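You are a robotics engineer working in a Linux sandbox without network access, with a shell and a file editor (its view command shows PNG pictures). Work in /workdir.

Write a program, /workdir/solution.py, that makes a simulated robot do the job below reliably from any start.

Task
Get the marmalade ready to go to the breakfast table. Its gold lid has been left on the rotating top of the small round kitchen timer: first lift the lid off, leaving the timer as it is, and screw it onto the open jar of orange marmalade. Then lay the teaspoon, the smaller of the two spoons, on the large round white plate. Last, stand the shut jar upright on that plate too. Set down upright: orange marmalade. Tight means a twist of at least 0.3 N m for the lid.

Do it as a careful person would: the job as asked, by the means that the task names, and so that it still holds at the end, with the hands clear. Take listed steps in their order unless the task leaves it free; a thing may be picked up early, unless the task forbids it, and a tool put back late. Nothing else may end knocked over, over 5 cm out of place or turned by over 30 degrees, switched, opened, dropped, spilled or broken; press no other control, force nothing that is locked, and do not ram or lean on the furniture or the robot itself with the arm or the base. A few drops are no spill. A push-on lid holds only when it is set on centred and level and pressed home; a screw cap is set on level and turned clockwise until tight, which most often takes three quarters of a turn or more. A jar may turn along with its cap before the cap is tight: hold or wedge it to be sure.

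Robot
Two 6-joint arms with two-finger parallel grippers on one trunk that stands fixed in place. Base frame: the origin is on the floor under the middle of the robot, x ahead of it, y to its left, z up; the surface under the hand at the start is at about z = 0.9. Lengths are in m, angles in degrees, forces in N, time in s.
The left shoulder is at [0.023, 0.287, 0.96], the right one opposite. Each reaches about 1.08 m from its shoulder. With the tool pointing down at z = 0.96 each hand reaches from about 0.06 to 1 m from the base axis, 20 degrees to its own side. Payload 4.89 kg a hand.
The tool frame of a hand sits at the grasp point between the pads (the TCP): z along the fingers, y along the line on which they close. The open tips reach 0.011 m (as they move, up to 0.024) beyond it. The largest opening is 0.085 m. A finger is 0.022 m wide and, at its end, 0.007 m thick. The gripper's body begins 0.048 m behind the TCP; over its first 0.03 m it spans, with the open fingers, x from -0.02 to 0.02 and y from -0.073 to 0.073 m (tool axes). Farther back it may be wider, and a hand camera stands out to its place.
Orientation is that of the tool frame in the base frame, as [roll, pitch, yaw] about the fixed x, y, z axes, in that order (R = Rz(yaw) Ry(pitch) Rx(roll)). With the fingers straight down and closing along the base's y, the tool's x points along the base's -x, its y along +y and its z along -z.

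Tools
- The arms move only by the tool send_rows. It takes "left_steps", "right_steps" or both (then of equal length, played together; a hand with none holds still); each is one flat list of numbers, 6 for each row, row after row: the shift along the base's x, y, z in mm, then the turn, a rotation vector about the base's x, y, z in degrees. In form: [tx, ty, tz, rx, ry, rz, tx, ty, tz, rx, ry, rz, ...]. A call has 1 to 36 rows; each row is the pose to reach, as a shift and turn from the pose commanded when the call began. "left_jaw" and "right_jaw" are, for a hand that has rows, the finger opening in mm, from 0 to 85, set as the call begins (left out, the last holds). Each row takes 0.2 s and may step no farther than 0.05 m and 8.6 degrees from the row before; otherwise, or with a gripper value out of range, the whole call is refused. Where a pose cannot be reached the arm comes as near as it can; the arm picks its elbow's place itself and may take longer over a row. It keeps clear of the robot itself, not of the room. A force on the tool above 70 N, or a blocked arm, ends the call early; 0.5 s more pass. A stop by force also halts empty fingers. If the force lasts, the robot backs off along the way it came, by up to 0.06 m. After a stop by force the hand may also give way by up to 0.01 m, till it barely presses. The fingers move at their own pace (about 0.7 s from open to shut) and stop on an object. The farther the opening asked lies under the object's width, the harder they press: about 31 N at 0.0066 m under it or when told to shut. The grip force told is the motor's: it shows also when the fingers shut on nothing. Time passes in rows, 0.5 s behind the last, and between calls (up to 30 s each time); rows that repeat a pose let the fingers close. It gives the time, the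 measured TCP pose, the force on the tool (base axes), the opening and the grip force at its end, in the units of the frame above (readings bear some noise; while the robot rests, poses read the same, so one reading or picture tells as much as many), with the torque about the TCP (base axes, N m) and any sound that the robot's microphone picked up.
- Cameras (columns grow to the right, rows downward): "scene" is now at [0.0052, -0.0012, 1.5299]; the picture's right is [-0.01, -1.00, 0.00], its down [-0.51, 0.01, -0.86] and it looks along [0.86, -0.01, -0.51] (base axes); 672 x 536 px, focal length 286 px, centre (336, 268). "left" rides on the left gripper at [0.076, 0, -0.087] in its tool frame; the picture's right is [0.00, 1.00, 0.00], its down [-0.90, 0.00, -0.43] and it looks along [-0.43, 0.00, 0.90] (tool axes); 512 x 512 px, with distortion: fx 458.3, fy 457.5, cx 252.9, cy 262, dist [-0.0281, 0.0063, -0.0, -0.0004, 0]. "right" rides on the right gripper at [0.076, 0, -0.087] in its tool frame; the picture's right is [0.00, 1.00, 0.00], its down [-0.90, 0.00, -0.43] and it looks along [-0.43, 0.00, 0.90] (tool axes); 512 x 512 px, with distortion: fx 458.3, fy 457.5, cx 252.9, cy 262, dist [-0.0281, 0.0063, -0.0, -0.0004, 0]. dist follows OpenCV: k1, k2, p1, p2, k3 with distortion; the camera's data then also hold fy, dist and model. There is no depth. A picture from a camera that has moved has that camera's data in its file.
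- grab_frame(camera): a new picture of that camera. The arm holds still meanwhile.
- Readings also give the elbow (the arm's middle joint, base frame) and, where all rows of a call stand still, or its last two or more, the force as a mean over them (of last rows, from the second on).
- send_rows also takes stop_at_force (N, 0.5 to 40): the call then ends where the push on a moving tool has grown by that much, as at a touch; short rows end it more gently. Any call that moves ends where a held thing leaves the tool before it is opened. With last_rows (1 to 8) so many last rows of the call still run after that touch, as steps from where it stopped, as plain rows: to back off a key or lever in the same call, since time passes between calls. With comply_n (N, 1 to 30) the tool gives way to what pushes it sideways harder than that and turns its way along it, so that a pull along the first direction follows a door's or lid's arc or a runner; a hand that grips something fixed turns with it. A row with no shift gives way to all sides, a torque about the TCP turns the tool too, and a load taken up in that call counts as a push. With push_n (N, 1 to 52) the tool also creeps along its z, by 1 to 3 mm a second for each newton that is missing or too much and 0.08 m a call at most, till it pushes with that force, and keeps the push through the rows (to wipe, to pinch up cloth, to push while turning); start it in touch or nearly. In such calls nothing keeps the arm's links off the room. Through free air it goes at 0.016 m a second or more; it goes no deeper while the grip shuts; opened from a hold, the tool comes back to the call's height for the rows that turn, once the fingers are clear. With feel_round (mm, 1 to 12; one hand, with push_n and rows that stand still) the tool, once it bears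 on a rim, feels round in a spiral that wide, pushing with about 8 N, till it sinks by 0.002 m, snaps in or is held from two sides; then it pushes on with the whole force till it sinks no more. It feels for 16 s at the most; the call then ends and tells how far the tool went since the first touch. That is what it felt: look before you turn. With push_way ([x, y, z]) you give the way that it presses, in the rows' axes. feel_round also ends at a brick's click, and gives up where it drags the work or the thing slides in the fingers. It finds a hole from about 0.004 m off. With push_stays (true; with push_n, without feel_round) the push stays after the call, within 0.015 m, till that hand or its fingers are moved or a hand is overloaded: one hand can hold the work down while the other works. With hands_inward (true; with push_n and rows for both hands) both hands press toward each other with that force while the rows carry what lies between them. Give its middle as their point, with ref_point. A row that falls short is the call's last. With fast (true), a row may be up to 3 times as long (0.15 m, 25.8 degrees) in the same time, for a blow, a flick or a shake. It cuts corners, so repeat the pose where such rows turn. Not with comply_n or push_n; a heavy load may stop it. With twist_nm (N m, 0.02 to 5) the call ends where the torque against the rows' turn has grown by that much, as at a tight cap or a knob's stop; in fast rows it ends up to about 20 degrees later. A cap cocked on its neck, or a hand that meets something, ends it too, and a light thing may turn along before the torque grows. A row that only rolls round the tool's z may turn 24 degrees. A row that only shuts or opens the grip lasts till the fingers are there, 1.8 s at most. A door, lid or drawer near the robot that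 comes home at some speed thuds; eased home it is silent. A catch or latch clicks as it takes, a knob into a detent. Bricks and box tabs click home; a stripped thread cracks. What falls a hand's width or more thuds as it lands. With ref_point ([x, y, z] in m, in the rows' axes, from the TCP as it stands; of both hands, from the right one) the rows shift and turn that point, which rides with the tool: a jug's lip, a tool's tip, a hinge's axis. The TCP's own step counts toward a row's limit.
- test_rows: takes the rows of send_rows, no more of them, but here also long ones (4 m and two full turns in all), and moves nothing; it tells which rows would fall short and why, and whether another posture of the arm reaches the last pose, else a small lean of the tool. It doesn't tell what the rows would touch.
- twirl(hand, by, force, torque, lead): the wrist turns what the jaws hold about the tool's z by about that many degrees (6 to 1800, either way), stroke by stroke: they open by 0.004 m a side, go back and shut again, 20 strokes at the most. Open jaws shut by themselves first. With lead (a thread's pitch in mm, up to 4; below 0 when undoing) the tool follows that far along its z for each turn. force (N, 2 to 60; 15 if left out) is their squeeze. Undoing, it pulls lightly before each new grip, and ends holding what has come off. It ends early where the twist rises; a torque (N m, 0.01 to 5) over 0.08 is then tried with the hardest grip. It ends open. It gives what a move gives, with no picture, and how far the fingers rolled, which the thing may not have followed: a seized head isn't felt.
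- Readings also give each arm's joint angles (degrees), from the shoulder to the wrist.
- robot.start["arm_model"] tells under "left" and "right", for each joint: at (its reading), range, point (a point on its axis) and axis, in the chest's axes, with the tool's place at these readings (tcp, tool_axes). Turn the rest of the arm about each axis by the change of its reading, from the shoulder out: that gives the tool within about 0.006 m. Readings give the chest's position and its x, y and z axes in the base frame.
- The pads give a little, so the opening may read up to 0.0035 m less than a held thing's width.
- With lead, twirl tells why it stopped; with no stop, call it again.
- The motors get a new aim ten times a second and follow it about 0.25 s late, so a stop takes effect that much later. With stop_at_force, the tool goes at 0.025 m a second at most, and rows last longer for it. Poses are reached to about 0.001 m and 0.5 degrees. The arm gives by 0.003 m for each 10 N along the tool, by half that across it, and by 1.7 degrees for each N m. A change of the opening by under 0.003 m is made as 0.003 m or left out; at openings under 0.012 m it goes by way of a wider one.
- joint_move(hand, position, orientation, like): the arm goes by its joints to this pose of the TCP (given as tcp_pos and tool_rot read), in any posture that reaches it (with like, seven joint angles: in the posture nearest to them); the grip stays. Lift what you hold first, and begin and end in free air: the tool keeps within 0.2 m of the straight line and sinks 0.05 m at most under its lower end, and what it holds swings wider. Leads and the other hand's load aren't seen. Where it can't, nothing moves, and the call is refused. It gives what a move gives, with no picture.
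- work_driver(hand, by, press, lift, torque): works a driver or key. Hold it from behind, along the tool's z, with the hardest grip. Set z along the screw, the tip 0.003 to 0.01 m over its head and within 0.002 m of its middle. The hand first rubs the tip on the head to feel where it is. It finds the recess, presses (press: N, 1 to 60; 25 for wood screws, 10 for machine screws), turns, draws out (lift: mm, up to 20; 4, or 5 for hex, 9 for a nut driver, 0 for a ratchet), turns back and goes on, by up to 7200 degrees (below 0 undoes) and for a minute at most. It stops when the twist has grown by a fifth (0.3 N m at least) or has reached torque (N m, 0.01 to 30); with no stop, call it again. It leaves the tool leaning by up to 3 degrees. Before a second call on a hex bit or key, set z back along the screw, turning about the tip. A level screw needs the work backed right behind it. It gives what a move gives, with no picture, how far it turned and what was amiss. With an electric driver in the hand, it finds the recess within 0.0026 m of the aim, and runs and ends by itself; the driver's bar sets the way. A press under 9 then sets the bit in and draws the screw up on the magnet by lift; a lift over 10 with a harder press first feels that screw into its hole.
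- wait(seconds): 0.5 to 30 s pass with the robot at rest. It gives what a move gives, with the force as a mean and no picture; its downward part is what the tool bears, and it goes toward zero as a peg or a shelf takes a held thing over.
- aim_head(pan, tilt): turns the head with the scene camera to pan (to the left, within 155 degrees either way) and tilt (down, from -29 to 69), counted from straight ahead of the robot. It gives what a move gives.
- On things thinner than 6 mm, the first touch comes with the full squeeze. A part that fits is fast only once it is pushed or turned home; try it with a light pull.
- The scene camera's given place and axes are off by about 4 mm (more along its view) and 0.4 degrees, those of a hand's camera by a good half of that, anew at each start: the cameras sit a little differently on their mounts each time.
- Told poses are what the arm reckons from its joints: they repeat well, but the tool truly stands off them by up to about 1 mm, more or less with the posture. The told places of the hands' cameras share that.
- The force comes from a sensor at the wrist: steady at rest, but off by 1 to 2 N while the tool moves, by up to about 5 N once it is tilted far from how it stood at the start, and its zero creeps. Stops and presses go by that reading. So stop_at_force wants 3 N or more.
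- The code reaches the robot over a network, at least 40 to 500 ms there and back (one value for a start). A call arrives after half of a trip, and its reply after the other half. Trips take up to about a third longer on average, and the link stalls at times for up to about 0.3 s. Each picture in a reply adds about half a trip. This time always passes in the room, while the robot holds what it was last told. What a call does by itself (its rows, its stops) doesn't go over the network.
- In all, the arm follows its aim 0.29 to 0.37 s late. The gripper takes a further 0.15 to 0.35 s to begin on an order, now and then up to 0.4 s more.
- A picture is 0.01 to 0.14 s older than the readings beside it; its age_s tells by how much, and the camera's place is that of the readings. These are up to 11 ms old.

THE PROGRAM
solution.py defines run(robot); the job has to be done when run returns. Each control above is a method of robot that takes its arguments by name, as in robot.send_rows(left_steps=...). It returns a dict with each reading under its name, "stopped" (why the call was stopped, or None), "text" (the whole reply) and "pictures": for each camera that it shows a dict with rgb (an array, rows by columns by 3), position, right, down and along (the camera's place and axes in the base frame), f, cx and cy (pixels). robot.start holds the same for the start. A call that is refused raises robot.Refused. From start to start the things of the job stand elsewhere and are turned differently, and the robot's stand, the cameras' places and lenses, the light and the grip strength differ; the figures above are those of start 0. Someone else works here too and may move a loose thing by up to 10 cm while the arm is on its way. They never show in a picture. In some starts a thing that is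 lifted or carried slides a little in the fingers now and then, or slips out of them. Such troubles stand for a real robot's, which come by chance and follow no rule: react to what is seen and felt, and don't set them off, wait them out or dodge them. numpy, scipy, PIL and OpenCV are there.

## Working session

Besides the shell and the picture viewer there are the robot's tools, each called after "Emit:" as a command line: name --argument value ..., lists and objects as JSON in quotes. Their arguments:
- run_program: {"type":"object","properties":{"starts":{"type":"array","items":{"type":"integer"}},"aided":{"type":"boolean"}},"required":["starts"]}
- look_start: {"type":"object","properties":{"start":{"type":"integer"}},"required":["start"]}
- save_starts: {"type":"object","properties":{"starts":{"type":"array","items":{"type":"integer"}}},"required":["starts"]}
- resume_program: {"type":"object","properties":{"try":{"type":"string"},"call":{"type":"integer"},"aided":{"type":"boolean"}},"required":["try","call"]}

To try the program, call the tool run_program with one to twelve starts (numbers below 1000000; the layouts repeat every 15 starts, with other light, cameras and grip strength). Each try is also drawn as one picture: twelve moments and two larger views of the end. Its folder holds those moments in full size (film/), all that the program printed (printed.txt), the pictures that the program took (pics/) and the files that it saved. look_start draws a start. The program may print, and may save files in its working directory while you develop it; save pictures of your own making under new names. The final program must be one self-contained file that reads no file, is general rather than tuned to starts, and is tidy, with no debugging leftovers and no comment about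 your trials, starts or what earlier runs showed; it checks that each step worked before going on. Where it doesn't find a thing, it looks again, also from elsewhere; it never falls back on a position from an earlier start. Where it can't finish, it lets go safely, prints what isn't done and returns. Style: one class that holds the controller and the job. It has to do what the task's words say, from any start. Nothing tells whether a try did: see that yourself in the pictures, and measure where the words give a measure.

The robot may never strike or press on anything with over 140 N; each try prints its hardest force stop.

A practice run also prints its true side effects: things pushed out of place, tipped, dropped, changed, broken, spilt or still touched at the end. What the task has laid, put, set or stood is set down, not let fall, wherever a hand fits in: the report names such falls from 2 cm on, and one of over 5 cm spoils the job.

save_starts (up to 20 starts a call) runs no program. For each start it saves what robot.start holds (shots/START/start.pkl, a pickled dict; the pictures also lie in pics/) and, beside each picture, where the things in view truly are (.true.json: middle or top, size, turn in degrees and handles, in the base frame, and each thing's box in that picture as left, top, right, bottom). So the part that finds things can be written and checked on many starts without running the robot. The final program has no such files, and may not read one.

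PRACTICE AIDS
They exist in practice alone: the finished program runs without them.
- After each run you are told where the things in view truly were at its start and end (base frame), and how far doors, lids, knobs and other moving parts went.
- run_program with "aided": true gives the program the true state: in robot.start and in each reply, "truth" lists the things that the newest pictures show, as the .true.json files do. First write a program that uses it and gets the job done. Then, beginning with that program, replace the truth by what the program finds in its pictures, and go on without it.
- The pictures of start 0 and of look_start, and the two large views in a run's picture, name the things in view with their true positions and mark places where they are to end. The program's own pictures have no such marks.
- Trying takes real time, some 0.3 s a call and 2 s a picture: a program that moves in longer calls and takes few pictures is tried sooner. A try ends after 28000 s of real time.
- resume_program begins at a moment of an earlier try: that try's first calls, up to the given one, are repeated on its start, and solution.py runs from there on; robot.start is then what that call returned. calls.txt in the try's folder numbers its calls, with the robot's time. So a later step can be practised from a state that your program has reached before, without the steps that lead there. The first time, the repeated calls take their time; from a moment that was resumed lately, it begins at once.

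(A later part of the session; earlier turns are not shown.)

```bash
cd /workdir && ls && wc -l job.py && sed -n 1,330p job.py
```

```text
dev
job.py
ov.py
ov2.py
pics
runs
shots
solution.py
start0
954 job.py
"""Screw the lid onto the marmalade jar, then put the teaspoon and the jar on the plate."""
from itertools import product

import cv2
import numpy as np
from scipy import ndimage, optimize
from scipy.spatial.transform import Rotation

# Lengths are in metres, angles in degrees.
COUNTER = 0.9
JAR_RADIUS, OPEN_HEIGHT, SHUT_HEIGHT = 0.036, 0.103, 0.1065
LID_RADIUS, LID_HEIGHT = 0.0304, 0.014
PLATE_RADIUS, PLATE_HEIGHT, WELL_RADIUS, WELL_FLOOR = 0.134, 0.025, 0.073, 0.006
SPOON_LENGTH, SPOON_LEVEL = 0.14, COUNTER + 0.009
TIGHT = 0.5  # N m, well over the twist that is asked for

ARM_BASE = {"left": np.array([0.06, 0.42]), "right": np.array([0.06, -0.42])}
HAND_CAMERA = np.array([0.076, 0.0, -0.087])
SIGHT = np.array([-0.31, 0.0, 0.95])  # a line of sight that passes clear of the fingers
CLEAR = COUNTER + 0.16  # a hand at this height passes over the things of the job
CARRY = PLATE_HEIGHT + 0.009  # how far the jar is lifted
WORK_AREA = np.array([0.7, 0.0])  # the middle of the counter that the arms reach
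SWEEP = [np.array([x, y]) for y in (0.0, -0.2, 0.2, -0.4, 0.4) for x in (0.55, 0.77)]
CROSSING = 0.22  # how far a hand may look into the other hand's half
TRIES = 10
UP = np.array([0.0, 0.0, 1.0])


# ---------------------------------------------------------------- geometry

def unit(angle):
    return np.stack([np.cos(np.radians(angle)), np.sin(np.radians(angle))], -1)


def bearing(vector):
    return float(np.degrees(np.arctan2(vector[1], vector[0])))


def wrap(angle):
    return (angle + 180) % 360 - 180


def apart(a, b):
    """The level distance between two points."""
    return float(np.linalg.norm(a[:2] - b[:2]))


def at(xy, z):
    xy = np.asarray(xy, float)
    return np.concatenate([xy, np.full(xy.shape[:-1] + (1,), z)], -1)


def grid(span, step):
    ticks = np.arange(-round(span / step), round(span / step) + 1) * step
    return np.stack(np.meshgrid(ticks, ticks, indexing="ij"), -1)


def nearest_on(start, end, point):
    """The point of a segment that is nearest to the given one."""
    way = end - start
    return start + way * np.clip((point - start) @ way / (way @ way + 1e-12), 0, 1)


def route(start, end, obstacle, berth):
    """Level waypoints from start to end that give an obstacle a berth."""
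    gap = nearest_on(start, end, obstacle) - obstacle
    if np.linalg.norm(gap) >= min(berth, apart(start, obstacle), apart(end, obstacle)) - 0.002:
        return [end]
    return [obstacle + 1.2 * berth * unit(bearing(gap)), end]


def turn(vector):
    return Rotation.from_rotvec(vector, degrees=True).as_matrix()


def downward(yaw, lean=0.0, toward=0.0):
    """The tool pointing down, turned by yaw, with its fingers leaning toward a bearing."""
    return turn(lean * at(unit(toward - 90), 0)) @ turn(yaw * UP) @ np.diag([-1.0, 1.0, -1.0])


def yaw_of(rotation):
    return wrap(bearing(rotation[:, 1]) - 90)


def arm_pan(hand, position, rotation):
    """The bearing of the plane in which the arm bends at this pose."""
    wrist = (position - 0.242 * rotation[:, 2])[:2] - ARM_BASE[hand]
    offset = np.degrees(np.arcsin(min(0.133 / np.linalg.norm(wrist), 1)))
    return bearing(wrist) + np.sign(ARM_BASE[hand][1]) * offset


def reaches(hand, position, rotation):
    outward = at(unit(arm_pan(hand, position, rotation)), 0)
    link = np.cross(rotation[:, 2], np.cross(UP, outward))
    wrist = position - 0.242 * rotation[:, 2] - 0.1 * link / np.linalg.norm(link)
    span = wrist - at(ARM_BASE[hand], 0.96)
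    return np.hypot(span @ outward, span[2]) < 0.8


def steepest_pose(hand, point, yaw, offset=(0.0, 0.0, 0.0)):
    """The least leaning pose within reach that has the point at this offset in the tool frame."""
    for lean in range(0, 46, 2):
        rotation = downward(yaw, lean, bearing(point[:2] - ARM_BASE[hand]))
        position = point - rotation @ offset
        if reaches(hand, position, rotation):
            break
    return position, rotation


def approach(position, rotation):
    """The places from which the hand comes to a pose along its fingers: high above, then close behind."""
    behind = position - 0.09 * rotation[:, 2]
    return at(behind[:2], CLEAR + 0.03), behind


def handy(position, rotation):
    """Whether the left hand can come to this pose at the jar and leave it, clear of the counter."""
    return (rotation[2, 2] < -0.45 and abs(rotation[2, 1]) < 0.4
            and (position + rotation @ HAND_CAMERA)[2] > COUNTER + 0.065
            and abs(yaw_of(rotation) - arm_pan("left", position, rotation)) < 160
            and all(reaches("left", point, rotation) for point in (position, approach(position, rotation)[0])))


def righting_plans(top, axis, place):
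    """Ways to take the jar across its body and set it down at a place: (merit, grip pose, last pose).

    Standing it up is best; next best is to lay it with its lid toward the arm, ready to be stood up.
    A lying jar is taken at its centre of mass, or it would swivel in the fingers.
    """
    tilt = Rotation.align_vectors([axis], [UP])[0].as_matrix()
    depth, slants = (0.034, (40, 50, 25, -40)) if axis[2] > 0.7 else (0.058, (-60, -75, 90, -90, 105, -105, 120, -120))
    wanted = at(unit(bearing(ARM_BASE["left"] - place)), 5)
    endings = [(tilt.T, at(place, COUNTER + SHUT_HEIGHT - depth)), (np.eye(3), at(place, COUNTER + JAR_RADIUS))]
    for slant, yaw in product(slants, range(0, 360, 10)):
        rotation = tilt @ downward(yaw, slant, yaw)
        grip = top - depth * axis - 0.006 * rotation[:, 2]
        if not handy(grip, rotation):
            continue
        effort = abs(rotation[2, 1]) + abs(abs(slant) - 40) / 200 + abs(yaw_of(rotation)) / 1000
        for (righted, end), spin in product(endings, range(-135, 136, 45)):
            change = turn(spin * UP) @ righted
            if handy(end, change @ rotation):
                yield wanted @ change @ axis - effort - abs(spin) / 500, (grip, rotation), (end, change @ rotation)


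# ---------------------------------------------------------------- pictures

def project(pic, points):
    """The columns and rows at which the picture shows these points."""
    axes = np.float32([pic["right"], pic["down"], pic["along"]])
    x, y, depth = np.moveaxis(np.float32(points - pic["position"]) @ axes.T, -1, 0)
    x, y = x / np.maximum(depth, 1e-3), y / np.maximum(depth, 1e-3)
    k1, k2, p1, p2, k3 = np.float32(pic.get("dist", np.zeros(5)))
    r = np.minimum(x * x + y * y, 2)
    column = pic["cx"] + pic["f"] * (x * k + 2 * p1 * x * y + p2 * (r + 2 * x * x))
    row = pic["cy"] + pic.get("fy", pic["f"]) * (y * k + 2 * p2 * x * y + p1 * (r + 2 * y * y))
    return np.float32(np.stack([column, row], -1))


def sample(pic, image, points):
    """The image's values where the picture shows these points; NaN outside of it."""
    return cv2.remap(image, project(pic, points), None, cv2.INTER_LINEAR, borderValue=np.nan)


def on_level(pic, point, z):
    """Where the line of sight through a point meets a level."""
    ray = point - pic["position"]
    return pic["position"] + ray * (z - pic["position"][2]) / ray[2]


def blur(image, sigma=0.8):
    return cv2.GaussianBlur(np.float32(image), (0, 0), sigma)


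def goldness(pic):
    r, g, b = cv2.split(blur(pic["rgb"]))
    return np.clip(np.minimum(g - b, 2.2 * g - 1.1 * r - 0.6 * b) / (r + g + b + 40), -0.08, 0.16)


def orangeness(pic):
    r, g, b = cv2.split(blur(pic["rgb"]))
    return np.minimum(1.2 * (g - b), r - g) / (r + g + b + 40)


def whiteness(pic):
    return np.log(blur(pic["rgb"]).min(2) + 15)


def peaks(scores, spacing, count):
    tops = np.argwhere(scores == ndimage.maximum_filter(scores, spacing))
    return [tuple(top) for top in tops[np.argsort(-scores[tuple(tops.T)])[:count]]]


def find_discs(pic, image, radius, z, middle=WORK_AREA, span=0.5, count=3):
    """The level discs that stand out most in the image, best first."""
    step = min(radius / 8, 0.005)
    places = middle + grid(span + 1.5 * radius, step)
    flat = np.nan_to_num(sample(pic, image - np.median(image), at(places, z)))
    ring = np.linalg.norm(grid(1.45 * radius, step), axis=-1) / radius
    disc, around = ring < 0.95, (ring > 1.1) & (ring < 1.45)
    scores = cv2.filter2D(flat, -1, np.float32(disc / disc.sum() - around / around.sum()))
    scores[np.abs(places - middle).max(-1) > span] = -np.inf
    return [places[top] for top in peaks(scores, 13, count)]


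def fit_arcs(pic, arcs, guess, span, fine=0.0002, depth=0.008):
    """Fit level arcs round a common axis, from coarse to fine; gives the centre and a score.

    An arc is (image, radius, height over the centre, first angle, last angle). The image is
    higher inside the arc than outside, and angle 0 points away from the camera.
    """
    centre, step, depths = guess, span / 12, 3
    while True:
        step = max(step, fine)
        ray = centre - pic["position"]
        shifts = np.unique(np.linspace(-depth, depth, depths))[:, None] * ray / ray[2]
        tries = (centre + at(grid(span, step), 0).reshape(-1, 1, 3) + shifts).reshape(-1, 1, 3)
        gap = max(step, 1.4 * (ray @ ray) / abs(ray[2]) / pic["f"])
        steps = []
        for image, radius, height, first, last in arcs:
            ways = unit(bearing(ray) + np.arange(first, last + 1, 4))
            inside = sample(pic, image, tries + at((radius - gap) * ways, height))
            outside = sample(pic, image, tries + at((radius + gap) * ways, height))
            steps.append(np.nan_to_num(np.tanh(inside - outside)))
        scores = np.hstack(steps).mean(1)
        centre = tries[scores.argmax(), 0]
        if step <= fine:
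            return centre, float(scores.max())
        span, step, depth, depths = 2.5 * step, step / 2.5, 0.7 * depth, 9


def fit_mouth(pic, guess):
    """The middle of the open jar's mouth near the guess, or None."""
    rgb = blur(pic["rgb"])
    red, log = np.log(rgb[..., 0] + 15) / 0.6, np.log(rgb + 20)
    edges = np.sqrt((cv2.Sobel(log, -1, 1, 0) ** 2 + cv2.Sobel(log, -1, 0, 1) ** 2).sum(2))
    edges = np.minimum(blur(edges, 1.0), 1.2) / 0.6
    arcs = [(red, 0.0247, -0.0005, 112, 248), (red, 0.0247, -0.0205, -60, 60),
            (edges, 0.0275, -0.001, -76, 76)]
    centre, score = fit_arcs(pic, arcs, guess, 0.018)
    return centre if score > 0.35 else None


def fit_lid(pic, guess, levels=None):
    """The middle of the lid's top near the guess, or None. Levels are other heights to try."""
    gold = goldness(pic) / 0.1
    arcs = [(gold, LID_RADIUS - 0.0009, -0.002, -92, 92), (gold, LID_RADIUS, -LID_HEIGHT, 116, 244)]
    guesses = [guess] if levels is None else [on_level(pic, guess, z) for z in levels]
    centre, score = max((fit_arcs(pic, arcs, g, 0.018) for g in guesses), key=lambda fit: fit[1])
    return centre if score > 0.28 else None


def fit_jar(pics, near, span):
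    """Fit the shut jar, standing, tilted or lying, to its gold and orange; gives its top, its axis and a score."""
    parts = [np.vstack([at(radius * unit(np.arange(0, 360, 15)), -depth) for radius, depth in rings])
             for rings in ([(LR - 0.001, 0.001), (LR, LID_HEIGHT)], [(0.025, LID_HEIGHT), (BR, SH), (BR, BOT)])]
    evidence = [(LW * np.clip((goldness(pic) - GT) / 0.04, -LN, 1),
                 np.clip((orangeness(pic) - np.maximum(goldness(pic), 0) - OT) / 0.04, -NEG, 1)) for pic in pics]

    def tilted(lean):
        angle = 1500 * np.linalg.norm(lean)
        return turn(at(unit(bearing(lean)), 0) * (90 if angle > 55 else angle))

    def misfit(pose):
        top, tilt, score = pose[:3], tilted(pose[3:]), 0
        for pic, images in zip(pics, evidence):
            canvas = np.zeros(images[0].shape, np.uint8)
            for index in (0, 1) if (top - pic["position"]) @ tilt[:, 2] > 0 else (1, 0):
                outline = cv2.convexHull(project(pic, top + parts[index] @ tilt.T))
                cv2.fillConvexPoly(canvas, np.int32(16 * outline), index + 1, shift=4)
            score += images[0][canvas == 1].sum() + images[1][canvas == 2].sum()
        return -score / len(pics) / 5000

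    def refine(pose, size):
        options = {"initial_simplex": pose + size * np.eye(6, 5), "xatol": 3e-4, "fatol": 1}
        return optimize.minimize(misfit, pose, method="Nelder-Mead", options=options).x

    places = at(near + grid(span, 0.003), COUNTER + 0.07)
    golden = np.nan_to_num(sample(pics[0], blur(np.maximum(evidence[0][0], 0), 16), places))
    lid, guesses = places[peaks(golden, 3, 1)[0]], []
    for lean in grid(0.05, 0.01).reshape(-1, 2):
        axis = tilted(lean)[:, 2]
        height = COUNTER + 0.1 * axis[2] + JAR_RADIUS * np.hypot(*axis[:2]) + 0.005
        guesses.append(np.append(on_level(pics[0], lid, height) + 0.006 * axis, lean))
    best = refine(min((refine(guess, 0.01) for guess in sorted(guesses, key=misfit)[:NS]), key=misfit), -0.005)
    return best[:3], tilted(best[3:])[:, 2], -misfit(best)
LR, BR, SH, BOT, GT, OT, NEG, LW, LN, NS = 0.0298, 0.032, 0.03, 0.102, 0.06, 0.05, 0.1, 1, 1, 3


def spot_jar(pic, near, span):
    top, _, score = fit_jar([pic], near, span)
    return top if score > 0.4 else None


def spot_mouth(pic, near, span):
    place = find_discs(pic, orangeness(pic), JAR_RADIUS, COUNTER + 0.055, near, span)[0]
    top = fit_mouth(pic, at(place, COUNTER + OPEN_HEIGHT))
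    return None if top is None else on_level(pic, top, COUNTER + OPEN_HEIGHT)


def spot_lid(pic, near, span):
    place = find_discs(pic, goldness(pic), LID_RADIUS, COUNTER + 0.07, near, span)[0]
    return fit_lid(pic, at(place, COUNTER + 0.07), COUNTER + np.arange(LID_HEIGHT, 0.135, 0.019))


def spot_plate(pic, near, span):
    white, level = whiteness(pic), COUNTER + PLATE_HEIGHT
    fits = [fit_arcs(pic, [(white, PLATE_RADIUS, 0, 0, 359)], at(place, level), 0.05, 0.0008, 0)
            for place in [near] + find_discs(pic, white, PLATE_RADIUS, level, near, span)]
    centre, score = max(fits, key=lambda fit: fit[1])
    return centre[:2] if score > 0.18 else None


def spoon_rise(u):
    """The teaspoon's height over SPOON_LEVEL at a distance from its middle toward its bowl."""
    return np.interp(u, [-0.07, -0.04, 0.02, 0.045], [-0.007, -0.006, 0.004, 0.002])


def spoon_masks(step, slack, slant):
    """A spoon with its bowl toward the last row, cut into parts that each have their surroundings.

    Gives (is it handle, part, surroundings) for each part, and a mask that compares the two sides.
    The slant of the view bends the spoon's image sideways.
    """
    cut = round(0.062 / step)
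    u, v = np.moveaxis(grid(0.088, step)[:, cut:-cut], -1, 0)
    v = v - slant * spoon_rise(u)
    bowl = (np.hypot((u - 0.046) / 0.023, v / 0.0145) - 1) * 0.017
    handle = np.maximum(abs(v) - np.interp(u, [-0.068, 0.02], [0.0042, 0.0025]), abs(u + 0.02) - 0.048)
```

```bash
cd /workdir && sed -n 330,660p job.py
```

```text
    handle = np.maximum(abs(v) - np.interp(u, [-0.068, 0.02], [0.0042, 0.0025]), abs(u + 0.02) - 0.048)
    gap = np.minimum(bowl, handle) - slack
    inside, around = np.clip(0.5 - gap / slack, 0, 1), (gap > slack) & (gap < slack + 0.007)
    parts = [(True, inside * (u < -0.048), (u < -0.07 - 2 * slack) & (abs(v) < 0.006)),
             (False, inside * (u > 0.05), around & (u > 0.069))]
    for side in (v > 0, v < 0):
        parts.append((False, inside * (side & (u > 0.024)), around & side & (u > 0.024)))
        for middle in (-0.053, -0.023, 0.007):
            zone = abs(u - middle) < 0.015
            parts.append((True, inside * zone, around & side & zone))
    parts = [(kind, np.float32(a / a.sum()), np.float32(b / b.sum())) for kind, a, b in parts]
    return parts, np.float32(2 * around * np.sign(v) / around.sum())


def match_spoon(pic, middle, span, step, headings):
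    """Matches (score, middle, heading of the bowl) of the teaspoon's shape, best first.

    Every part of a shiny spoon shows edges, with a plain surface of one shade on both sides.
    """
    ray = at(middle, SPOON_LEVEL) - pic["position"]
    pixel = np.linalg.norm(ray) / pic["f"]
    image = blur(np.log(pic["rgb"].mean(2) + 20), max(0.7, 0.4 * step / pixel))
    slack = max(0.0015, step, pixel)
    counts = 2 * (np.array(spoon_masks(step, slack, 0)[1].shape) + 2 * round(span / step))
    ticks = [(np.arange(count) - (count - 1) / 2) * step / 2 for count in counts]
    offsets = np.stack(np.meshgrid(*ticks, indexing="ij"), -1)

    def mean(field, mask):
        halved = cv2.resize(np.float32(field), None, fx=0.5, fy=0.5, interpolation=cv2.INTER_AREA)
        return cv2.matchTemplate(halved, mask, cv2.TM_CCORR)

    matches = []
    for heading in headings:
        axes = unit(np.array([heading, heading + 90]))
        parts, lopsided = spoon_masks(step, slack, ray[:2] @ axes[1] / abs(ray[2]))
        flat = sample(pic, image, at(middle + offsets @ axes, SPOON_LEVEL))
        along, across = (np.nan_to_num(np.minimum(abs(slope) * 4 * max(pixel, 0.001) / step, 0.35), nan=0.17)
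                         for slope in np.gradient(flat))
        any_edge, long_edge = np.hypot(along, across), np.maximum(across - along / 2, 0)
        ratios = np.sort([np.log((mean(long_edge if handle else any_edge, part) + 0.03)
                                 / (mean(across if handle else any_edge, around) + 0.03))
                          for handle, part, around in parts], 0)
        uneven = abs(mean(np.nan_to_num(flat, nan=image.mean()), lopsided))
        scores = (ratios.mean(0) + ratios[:2].mean(0) - uneven) / 2
        matches += [(float(scores[top]), middle + grid(span, step)[top] @ axes, float(heading))
                    for top in peaks(scores, 15, 2)]
    return sorted(matches, key=lambda match: -match[0])


def find_spoons(pic, middle, span, count=3):
    """Good matches of the teaspoon's shape at different places, best first."""
    found = []
    for _, place, heading in match_spoon(pic, middle, span, 0.003, range(0, 360, 5)):
        if len(found) < count and all(apart(place, match[1]) > 0.05 for match in found):
            found.append(match_spoon(pic, place, 0.008, 0.0012, heading + np.arange(-4, 5))[0])
    return sorted((match for match in found if match[0] > 0.55), key=lambda match: -match[0])


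def is_teaspoon(pic, middle, heading):
    """Whether a match has a wide bowl and ends where a teaspoon ends, unlike larger cutlery."""
    offsets = grid(0.095, 0.0006)
    u, v = offsets[..., 0], abs(offsets[..., 1])
    places = np.dstack([middle + offsets @ unit(np.array([heading, heading + 90])), SPOON_LEVEL + spoon_rise(u)])
    flat = sample(pic, blur(np.log(pic["rgb"].mean(2) + 20), 0.7), places)
    edges = np.nan_to_num(np.minimum(3.3 * abs(np.gradient(flat)[1]), 0.35)) + 0.03

    def stands_out(along, inner, outer):
        zone = abs(u - along) < 0.008
        beside = edges[zone & (abs(v - 0.023) < 0.005)].mean()
        return max(np.log(edges[zone & (v >= inner) & (v < outer)].mean() / beside), 0)

    overhang = stands_out(-0.084, 0, 0.007) + stands_out(0.084, 0, 0.012)
    return stands_out(0.046, 0.009, 0.015) - overhang > 0.4


def spot_spoon(pic, near, span):
    """The teaspoon's middle and the heading of its bowl, as (x, y, heading), or None."""
    for _, middle, heading in find_spoons(pic, near, span):
        if is_teaspoon(pic, middle, heading):
            return np.append(middle, heading)
    return None


def spoon_ends(spoon):
    half = SPOON_LENGTH / 2 * unit(spoon[2])
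    return spoon[:2] - half, spoon[:2] + half


# ---------------------------------------------------------------- the controller and the job

class MarmaladeJob:
    def __init__(self, robot):
        self.robot = robot
        self.now = dict(robot.start)
        self.aim = {hand: self.pose(hand) for hand in ARM_BASE}
        self.camera_shift = {hand: np.zeros(3) for hand in ARM_BASE}
        self.held = {}  # hand: (thing, least width of a good grip, opening that lets it go)
        self.last_seen = {}
        self.timer = self.mouth = self.plate = self.plate_from_head = self.spoon = None
        self.lid_turn = 0.0
        self.blocked_grips = 0
        self.jar_set_down = False

    def run(self):
        steps = [("the lid is not screwed onto the jar", self.shut_jar),
                 ("the teaspoon is not on the plate", self.lay_spoon),
                 ("the jar is not standing on the plate beside the teaspoon", self.stand_jar)]
        try:
            self.now.update(self.robot.aim_head(pan=0, tilt=42))
            while steps:
                steps[0][1]()
                steps.pop(0)
            print("Done: the jar is shut tight and stands on the plate beside the teaspoon.")
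        except (RuntimeError, self.robot.Refused) as trouble:
            print(f"Not done: {'; '.join(text for text, _ in steps)} ({trouble}).")
        for hand in ARM_BASE:
            self.let_go(hand)
        for hand in ARM_BASE:
            self.park(hand)

    # Moving

    def pose(self, hand):
        angles = self.now[f"{hand}_tool_rot"]
        return np.array(self.now[f"{hand}_tcp_pos"]), Rotation.from_euler("xyz", angles, degrees=True).as_matrix()

    def send(self, hand, rows, jaw=None, **options):
        """Play rows; tells whether they were stopped or fell short."""
        if jaw is not None:
            options[f"{hand}_jaw"] = jaw
        self.now.update(self.robot.send_rows(**{f"{hand}_steps": np.ravel(rows).tolist()}, **options))
        position, rotation = self.aim[hand]
        self.aim[hand] = position + rows[-1][:3] / 1000, turn(rows[-1][3:]) @ rotation
        halted = bool(self.now["stopped"]) or "short by" in self.now["text"]
        if halted or "push_n" in options:
            self.aim[hand] = self.pose(hand)
        return halted

    def move(self, hand, position, rotation=None, jaw=None, step=0.03, **options):
        """Go straight to a pose, turning the way that the wrist allows; tells whether it was halted."""
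        start, first = self.aim[hand]
        joints = self.now[f"{hand}_joint angles"]
        wound = np.sign(ARM_BASE[hand][1]) * (joints[6] - joints[0])
        yaw = wound + wrap(yaw_of(first) - wound)
        spin = 0.0 if rotation is None else yaw_of(rotation) - yaw
        tilt = turn(-yaw * UP) @ first
        swing = np.zeros(3)
        if rotation is not None:
            swing = Rotation.from_matrix(turn(-(yaw + spin) * UP) @ rotation @ tilt.T).as_rotvec(degrees=True)
        sweep = abs(spin) + np.linalg.norm(swing)
        count = int(np.ceil(max(1, np.linalg.norm(position - start) / step, sweep / 8)))
        way = [(start + (position - start) * t, turn((yaw + spin * t) * UP) @ turn(swing * t) @ tilt)
               for t in np.minimum(np.arange(1, count + 3) / count, 1)]
        batch = 36 if sweep < 170 else 21
        for index in range(0, len(way), batch):
            here, facing = self.aim[hand]
            rows = [np.append(1000 * (p - here), Rotation.from_matrix(r @ facing.T).as_rotvec(degrees=True))
                    for p, r in way[index:index + batch]]
            if self.send(hand, rows, jaw, **options):
                return True
        return False

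    def travel(self, hand, position, rotation, jaw=85):
        """Move through free air, by way of the parking place if the straight way is out of reach."""
        if self.move(hand, position, rotation, jaw) and not self.now["stopped"]:
            self.park(hand)
            self.move(hand, position, rotation, jaw)

    def creep(self, hand, position, rotation=None, force=5):
        """Move slowly, and stop at a touch."""
        return self.move(hand, position, rotation, step=0.005, stop_at_force=force)

    def lower(self, hand, z, force):
        """Go down gently, as far as this height at most; tells whether something was touched."""
        return self.move(hand, at(self.aim[hand][0][:2], z), step=0.002, stop_at_force=force)

    def park(self, hand):
        position = np.array([0.42, 0.48 * np.sign(ARM_BASE[hand][1]), COUNTER + 0.25])
        if np.linalg.norm(position - self.aim[hand][0]) > 0.005:
            self.move(hand, position, downward(0), jaw=85)

    def grip(self, hand, thing, least, most, jaw=0):
        """Shut the fingers; tells whether they found something between these widths."""
        self.held[hand] = thing, least, min(85, round(1000 * self.now[f"{hand}_grip_width"]))
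        self.send(hand, [np.zeros(6)], jaw)
        return least < self.now[f"{hand}_grip_width"] < most

    def holds(self, hand):
        return hand in self.held and self.now[f"{hand}_grip_width"] > self.held[hand][1]

    def release(self, hand):
        thing, _, opening = self.held.pop(hand)
        self.last_seen[thing] = self.pose(hand)[0][:2]
        self.send(hand, [np.zeros(6)], opening)

    def let_go(self, hand):
        """Set down whatever the hand still holds, and draw the hand clear."""
        if self.holds(hand):
            self.lower(hand, COUNTER + 0.015, 7 if self.held[hand][0] == "jar" else 4)
        if hand in self.held:
            self.release(hand)
        position, rotation = self.aim[hand]
        if position[2] < CLEAR - 0.002:
            self.move(hand, position - 0.075 * rotation[:, 2], step=0.015)
        if self.aim[hand][0][2] < CLEAR - 0.002:
            self.move(hand, *steepest_pose(hand, at(self.aim[hand][0][:2], CLEAR), yaw_of(rotation)))

    def persist(self, step, hand, trouble):
        """Repeat a step, which looks afresh each time, until it reports that its goal holds."""
        for _ in range(TRIES):
            if step():
                return
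            self.let_go(hand)
            self.park(hand)
        raise RuntimeError(trouble)

    # Looking

    def snap(self, camera):
        self.now.update(self.robot.grab_frame(camera=camera))
        pic = dict(self.now["pictures"][camera])
        pic["position"] = np.array(pic["position"], float)
        if camera in ARM_BASE:
            pic["position"] += self.pose(camera)[1] @ self.camera_shift[camera]
        return pic

    def overview(self):
        """A picture from the head, with the free hands out of the way."""
        for hand in ARM_BASE:
            if hand not in self.held:
                self.park(hand)
        return self.snap("scene")

    def look(self, hand, place, side):
        """A hand's picture of the counter round a place, with the hand turned to a side."""
        own = np.sign(ARM_BASE[hand][1])
        place = np.array([place[0], own * max(own * place[1], -CROSSING)])
        yaw = bearing(place - ARM_BASE[hand]) + side
        self.travel(hand, *steepest_pose(hand, at(place, COUNTER), yaw, HAND_CAMERA + 0.39 * SIGHT))
        return self.snap(hand)

    def search(self, hand, thing, spot, suggest=None):
        """Look where the thing was last, where the head suggests, then all over the counter."""
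        def places():
            if thing in self.last_seen:
                yield self.last_seen[thing]
            for place in suggest(self.overview()) if suggest else []:
                if np.all(abs(place - WORK_AREA) < (0.31, 0.5)):
                    yield place
            yield from (place for place in SWEEP if np.sign(ARM_BASE[hand][1]) * place[1] > -CROSSING)

        for side in (0, 60, -60):
            for place in places():
                found = spot(self.look(hand, place, side), place, 0.14)
                if found is not None and apart(found, place) > 0.06:  # make sure from straight ahead
                    found = spot(self.look(hand, found[:2], side), found[:2], 0.04)
                if found is not None:
                    self.last_seen[thing] = found[:2]
                    return found
        raise RuntimeError(f"the {thing} was not found")

    def find_lid(self):
        return self.search("left", "lid", spot_lid,
                           lambda pic: find_discs(pic, goldness(pic), LID_RADIUS, COUNTER + 0.08))

    def find_spoon(self, hand):
        self.spoon = self.search(hand, "teaspoon", spot_spoon,
                                 lambda pic: [m[1] for m in find_spoons(pic, WORK_AREA, 0.36, 5)])

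    def find_plate(self, hand):
        """Measure the plate with a hand's camera, and note where the head sees it at that time."""
        for _ in range(TRIES):
            self.plate_from_head = spot_plate(self.overview(), WORK_AREA, 0.4)
            if self.plate_from_head is not None:
                self.last_seen["plate"] = self.plate_from_head
            self.plate = self.search(hand, "plate", spot_plate)
            if not self.plate_moved():
                return

    def plate_moved(self):
        """Whether the head, looking past the arm, sees the plate elsewhere; if so, follow it."""
        before = self.plate_from_head
        seen = None if before is None else spot_plate(self.snap("scene"), before, 0.14)
        if seen is None or apart(seen, before) < 0.011:
            return False
        self.plate_from_head, self.plate = seen, self.plate + seen - before
        return True

    def pinpoint(self, fit, top, calibrate=False):
        """Measure a round top from three sides; None if the views disagree.

        The views give its height as well or, where that is known, the camera's offset on its mount.
        """
        terms, marks = [], []
        for yaw in (-90, 0, 90):
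            height = max(0.075, CLEAR - 0.015 - top[2])
            self.move("left", *steepest_pose("left", top, yaw, [0, 0, height]), jaw=85)
            pic = self.snap("left")
            found = fit(pic, top)
            if found is None:
                return None
            ray = found - pic["position"]
            terms.append(np.c_[np.eye(2), -(self.pose("left")[1][:2, :2] if calibrate else ray[:2] / ray[2])])
            marks.append(on_level(pic, found, top[2])[:2])
        terms, marks = np.vstack(terms), np.hstack(marks)
        x, y, *rest = solution = np.linalg.lstsq(terms, marks, rcond=None)[0]
        if abs(terms @ solution - marks).max() > 0.002:
            return None
        if not calibrate:
            return np.array([x, y, top[2] + rest[0]])
        if np.linalg.norm(rest) > 0.01:
            return None
        self.camera_shift["left"][:2] += rest
        return np.array([x, y, top[2]])

    def still_there(self, fit, top, tolerance=0.004):
        """Whether the left hand's camera sees a round top where it was."""
        pic = self.snap("left")
        found = fit(pic, top)
        return found is not None and apart(on_level(pic, found, top[2]), top) < tolerance

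    # The lid

    def shut_jar(self):
        self.persist(self.hold_jar, "right", "the jar could not be held")
        self.persist(lambda: self.set_lid_on() and self.tighten_lid(), "left", "the lid would not go on")
        self.let_go("left")
        self.release("right")
        self.let_go("right")

    def hold_jar(self):
```

```bash
cd /workdir && sed -n 660,1000p job.py
```

```text
    def hold_jar(self):
        """Take the open jar low on its body with the right hand, while the left camera watches."""
        mouth = self.search("left", "jar", spot_mouth,
                            lambda pic: find_discs(pic, orangeness(pic), JAR_RADIUS, COUNTER + 0.06))
        mouth = self.pinpoint(fit_mouth, mouth, calibrate=True)
        if mouth is None:
            return False
        self.move("left", *steepest_pose("left", mouth, 0, [0, 0, 0.09]))
        # The hand comes in square to the plane of its arm, which keeps the forearm off the counter.
        grip, heading = at(mouth[:2], COUNTER + 0.038), 90.0
        for _ in range(8):
            rotation = downward(heading - 180, 77, heading)
            heading += (arm_pan("right", grip, rotation) + 91 - heading) / 2
        grip -= 0.001 * rotation[:, 2]
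        before = grip - 0.075 * rotation[:, 2]
        self.move("right", at(before[:2], CLEAR), rotation, jaw=85)
        if self.creep("right", before) or not self.still_there(fit_mouth, mouth):
            return False
        if self.creep("right", grip) or not self.still_there(fit_mouth, mouth):
            return False
        if not self.grip("right", "jar", 0.067, 0.076):
            return False
        self.mouth = self.pinpoint(fit_mouth, mouth)
        if self.mouth is None:
            return False
        self.mouth[2] = COUNTER + OPEN_HEIGHT
        return True

    def set_lid_on(self):
        """Lift the lid straight off whatever it lies on, and leave it loose on the jar's neck."""
        lid = self.pinpoint(fit_lid, self.find_lid())
        if lid is None:
            return False
        if self.timer is None or 0.04 < lid[2] - COUNTER < 0.09:
            self.timer = lid[:2]
        grip = lid + 0.009 * UP  # the fingertips end above the lid's lower edge, clear of the timer
        self.move("left", grip + 0.03 * UP, downward(90), jaw=76)
        if self.creep("left", grip, force=4) or not self.still_there(fit_lid, lid):
            return False
        if not self.grip("left", "lid", 0.056, 0.065):
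            return False
        above = self.mouth + 0.036 * UP
        if self.creep("left", at(grip[:2], above[2]), force=8):
            self.release("left")
            return apart(lid, self.mouth) < 0.003  # the thread holds it already
        if self.move("left", above, step=0.015) or not self.holds("left"):
            return False
        seated = self.mouth[2] + 0.016
        self.lower("left", seated - 0.008, 5)
        if self.holds("left") and self.pose("left")[0][2] > seated + 0.004:
            self.send("left", [np.zeros(6)] * 2, push_n=8, feel_round=5)
        self.release("left")
        self.let_go("left")
        lid = self.pinpoint(fit_lid, self.mouth + 0.0065 * UP)
        return lid is not None and apart(lid, self.mouth) < 0.003 and lid[2] < self.mouth[2] + 0.0105

    def tighten_lid(self):
        """Turn the lid clockwise under a light push, in strokes as long as the wrist allows."""
        for _ in range(3):
            self.move("left", at(self.mouth[:2], CLEAR), downward(0), jaw=76)
            self.roll(168 - self.now["left_joint angles"][6])
            if self.creep("left", self.mouth + 0.015 * UP):
                return False
            zero = self.now["left_moment"][2]
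            if not self.grip("left", "lid", 0.056, 0.065):
                return False
            twist = 0.0
            while twist < TIGHT and self.now["left_joint angles"][6] > -158 and self.holds("left"):
                angle = 15 if twist < 0.15 else 4
                if self.roll(-angle, push_n=6):
                    break
                self.lid_turn += angle
                twist = self.now["left_moment"][2] - zero
            cocked = twist >= TIGHT and self.lid_turn < 90
            if cocked:
                self.roll(self.lid_turn)
                self.lid_turn = 0.0
            self.release("left")
            if twist >= TIGHT:
                return not cocked
            self.let_go("left")
        return False

    def roll(self, angle, **options):
        """Turn the left hand about the vertical."""
        shares = np.linspace(0, 1, 2 + int(abs(angle) / 8))[1:]
        return self.send("left", [np.append(np.zeros(3), angle * share * UP) for share in shares], **options)

    # The teaspoon

    def lay_spoon(self):
        self.persist(self.spoon_step, "right", "the teaspoon could not be laid down")

    def spoon_step(self):
        """Check whether the teaspoon lies well on the plate; if not, take it there."""
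        self.find_plate("right")
        self.find_spoon("right")
        if self.spoon_on_plate() and self.jar_room(self.jar_spot()) > 0.005:
            return True
        if self.pick_spoon():
            self.carry_spoon()
        return False

    def spoon_on_plate(self):
        return all(apart(end, self.plate) < PLATE_RADIUS - 0.02 for end in spoon_ends(self.spoon))

    def spoon_grip(self):
        """A point on the handle and a yaw that keep the hand clear of the jar, or None.

        Each time that something has been in the hand's way, another grip is chosen.
        """
        grips = []
        for along in (-0.008, 0.01, -0.028):
            point = self.spoon[:2] + along * unit(self.spoon[2])
            for yaw in sorted((wrap(self.spoon[2]), wrap(self.spoon[2] + 180)), key=abs):
                x, y, _ = at(self.last_seen["jar"] - point, 0) @ downward(yaw)
                room = np.hypot(max(abs(x - 0.03) - 0.075, 0), max(abs(y) - 0.067, 0))
                if room > JAR_RADIUS + 0.004 and yaw > -140:
                    grips.append((point, yaw))
        return grips[self.blocked_grips % len(grips)] if grips else None

    def pick_spoon(self):
        """Measure the teaspoon from close above, then pinch its handle just clear of the counter."""
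        if self.spoon_grip() is None:
            self.move_jar_aside(self.spoon[:2])
            return False
        point, yaw = self.spoon_grip()
        hover = steepest_pose("right", at(point, SPOON_LEVEL), yaw, [0, 0, CLEAR - SPOON_LEVEL])
        if self.creep("right", *hover, force=6):
            self.blocked_grips += 1
            return False
        self.spoon = spot_spoon(self.snap("right"), self.spoon[:2], 0.02)
        if self.spoon is None or self.spoon_grip() is None:
            return False
        point, yaw = self.spoon_grip()
        self.move("right", *steepest_pose("right", at(point, CLEAR), yaw), jaw=30)
        if not self.creep("right", at(point, COUNTER + 0.036), force=4):
            self.lower("right", COUNTER + 0.014, 4)
        self.move("right", self.aim["right"][0] + 0.0015 * UP)
        headings = self.spoon[2] + np.arange(-8, 9, 2)
        if match_spoon(self.snap("right"), self.spoon[:2], 0.012, 0.0012, headings)[0][0] < 0.05:
            self.blocked_grips += self.pose("right")[0][2] > COUNTER + 0.036
            return False
        if not self.grip("right", "teaspoon", 0.003, 0.013):
            self.blocked_grips += 1
            return False
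        return True

    def carry_spoon(self):
        """Carry the teaspoon low, and lay it along the side of the plate's well."""
        start, rotation = self.aim["right"]
        yaw, height = yaw_of(rotation), COUNTER + 0.066
        side = bearing(ARM_BASE["right"] - self.plate) + 20
        new_yaw = min((wrap(side + 90), wrap(side - 90)), key=lambda y: abs(y - yaw) + 360 * (abs(y) > 145))
        offset = 0.046 * unit(side) + (start[:2] - self.spoon[:2]) @ unit(yaw) * unit(new_yaw)
        if self.move("right", at(start[:2], height), step=0.015):
            return
        if self.carry("right", route(start[:2], self.plate + offset, self.last_seen["jar"], 0.12)[:-1]):
            self.set_on_plate("right", offset, lambda xy: steepest_pose("right", at(xy, height), new_yaw), 3)

    def carry(self, hand, way):
        """Carry the load level through waypoints; tells whether it got there."""
        for point in way:
            if not self.holds(hand) or self.creep(hand, at(point, self.aim[hand][0][2]), force=6):
                return False
        return self.holds(hand)

    def set_on_plate(self, hand, offset, pose_over, force):
        """Set the load down at its place on the plate, following the plate if it is moved; tells whether it did."""
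        for _ in range(TRIES):
            if not self.holds(hand) or self.creep(hand, *pose_over(self.plate + offset), force=6):
                return False
            if self.plate_moved():
                continue
            over = self.aim[hand][0]
            if not self.holds(hand) or not self.lower(hand, over[2] - 0.045, force):
                return False
            if not self.plate_moved():
                held = self.holds(hand)
                self.release(hand)
                return held
            self.move(hand, over, step=0.01)
        return False

    # The jar

    def stand_jar(self):
        self.persist(self.jar_step, "left", "the jar could not be stood on the plate")

    def jar_room(self, place):
        """The room to spare between the jar at a place, the teaspoon and the edge of the plate's well."""
        from_spoon = apart(nearest_on(*spoon_ends(self.spoon), place), place) - 0.015
        return min(from_spoon, WELL_RADIUS + 0.006 - apart(place, self.plate)) - JAR_RADIUS

    def jar_spot(self):
        """The roomiest place for the jar on the plate."""
        return max(self.plate + grid(0.036, 0.002).reshape(-1, 2), key=self.jar_room)

    def find_jar(self):
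        """The shut jar's top and axis, measured from three sides."""
        self.park("right")
        top = self.search("left", "jar", spot_jar,
                          lambda pic: find_discs(pic, orangeness(pic), JAR_RADIUS, COUNTER + 0.06))
        pics = [self.look("left", top[:2], side) for side in (0, -70, 70)]
        top, axis, _ = fit_jar(pics, top[:2], 0.06)
        level = COUNTER + SHUT_HEIGHT + (WELL_FLOOR if apart(top, self.plate) < WELL_RADIUS else 0)
        flat = axis[2] > 0.95 and (self.jar_set_down or not self.near_plate(top))
        lid = fit_lid(pics[0], top) if flat else None
        return (top, axis) if lid is None else (on_level(pics[0], lid, level), UP)

    def near_plate(self, point):
        return apart(point, self.plate) < PLATE_RADIUS + 0.016

    def jar_step(self):
        """Check whether the jar was set down well beside the teaspoon; if not, take it there."""
        self.find_plate("left")
        top, axis = self.find_jar()
        set_down, self.jar_set_down = self.jar_set_down, False
        if axis[2] < 0.95 or self.near_plate(top) and not set_down:
            self.bring_jar_back(top, axis)
            return False
        self.find_spoon("left")
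        if self.near_plate(top):
            return self.spoon_on_plate() and self.jar_room(top[:2]) > -0.006
        if not self.spoon_on_plate():
            self.lay_spoon()
            return False
        offset = self.jar_spot() - self.plate
        way = route(top[:2], self.plate + offset, self.timer, 0.085)
        heading = bearing(way[-1] - top[:2])
        if self.pick_jar(top, heading, CARRY) and self.carry("left", way[:-1]):
            height = self.aim["left"][0][2]
            self.jar_set_down = self.set_on_plate("left", offset, lambda xy: self.jar_pose(at(xy, height), heading), 7)
        return False

    @staticmethod
    def jar_pose(position, heading):
        """The left hand leans far, for reach, and faces the way that it carries if it can.

        With the fingers at both sides of that way, a jar that slips is left standing behind.
        """
        outward = bearing(position[:2] - ARM_BASE["left"])
        for share in np.linspace(1, 0, 6):
            yaw = outward + share * np.clip(wrap(heading - outward), -55, 55)
            if reaches("left", position, downward(yaw, 40, yaw)):
                break
        return position, downward(yaw, 40, yaw)

    def pick_jar(self, top, heading, lift):
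        """Take the shut jar by its body, from above and behind, and lift it."""
        grip, rotation = self.jar_pose(top - 0.034 * UP, heading)
        grip = grip - 0.005 * at(rotation[:2, 2], 0)
        self.travel("left", grip + 0.1 * UP, rotation)
        if not self.still_there(fit_lid, top, 0.008) or not self.take_jar(grip):
            return False
        return not self.move("left", self.aim["left"][0] + lift * UP, step=0.005) and self.holds("left")

    def take_jar(self, grip):
        """Ease the fingers round the jar and shut them, but only to the lid's width, so they cannot snatch at it."""
        self.creep("left", grip, force=4)
        return self.pose("left")[0][2] < grip[2] + 0.006 and self.grip("left", "jar", 0.067, 0.076, jaw=61)

    def move_jar_aside(self, point):
        """Make room for the right hand at a point by standing the jar on a free spot near by."""
        top, _ = self.find_jar()

        def merit(spot):
            passing = apart(nearest_on(top[:2], spot, self.timer), self.timer)
            rooms = apart(spot, point) - 0.125, passing - 0.085, apart(spot, self.plate) - 0.19, spot[0] - top[0] + 0.02
            return min(*rooms, 0.015) - 0.05 * apart(spot, top)
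        spot = max(top[:2] + grid(0.12, 0.01).reshape(-1, 2), key=merit)
        if self.pick_jar(top, bearing(top[:2] - ARM_BASE["left"]), 0.012):
            self.creep("left", at(spot, self.aim["left"][0][2]), force=6)
        self.let_go("left")

    def bring_jar_back(self, top, axis):
        """Take the jar from wherever it has ended up, in any attitude, back to the counter where it stood."""
        away = self.mouth[:2] - self.plate
        place = self.plate + max(np.linalg.norm(away), PLATE_RADIUS + 0.08) * unit(bearing(away))
        plans = list(righting_plans(top, axis, place))
        if not plans:
            raise RuntimeError("the jar lies out of reach")
        _, (grip, rotation), (end, last_rotation) = max(plans, key=lambda plan: plan[0])
        above, behind = approach(grip, rotation)
        self.travel("left", above, rotation)
        if self.creep("left", behind, rotation) or not self.take_jar(grip):
            return
        bottom = top[2] - SHUT_HEIGHT * axis[2] - JAR_RADIUS * np.hypot(*axis[:2])
        if (not self.move("left", grip + max(COUNTER + CARRY - bottom, 0.015) * UP, step=0.005)
                and self.carry("left", route(grip[:2], place, self.timer, 0.12))):
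            self.move("left", end + CARRY * UP, last_rotation, step=0.003)


def run(robot):
    MarmaladeJob(robot).run()
```

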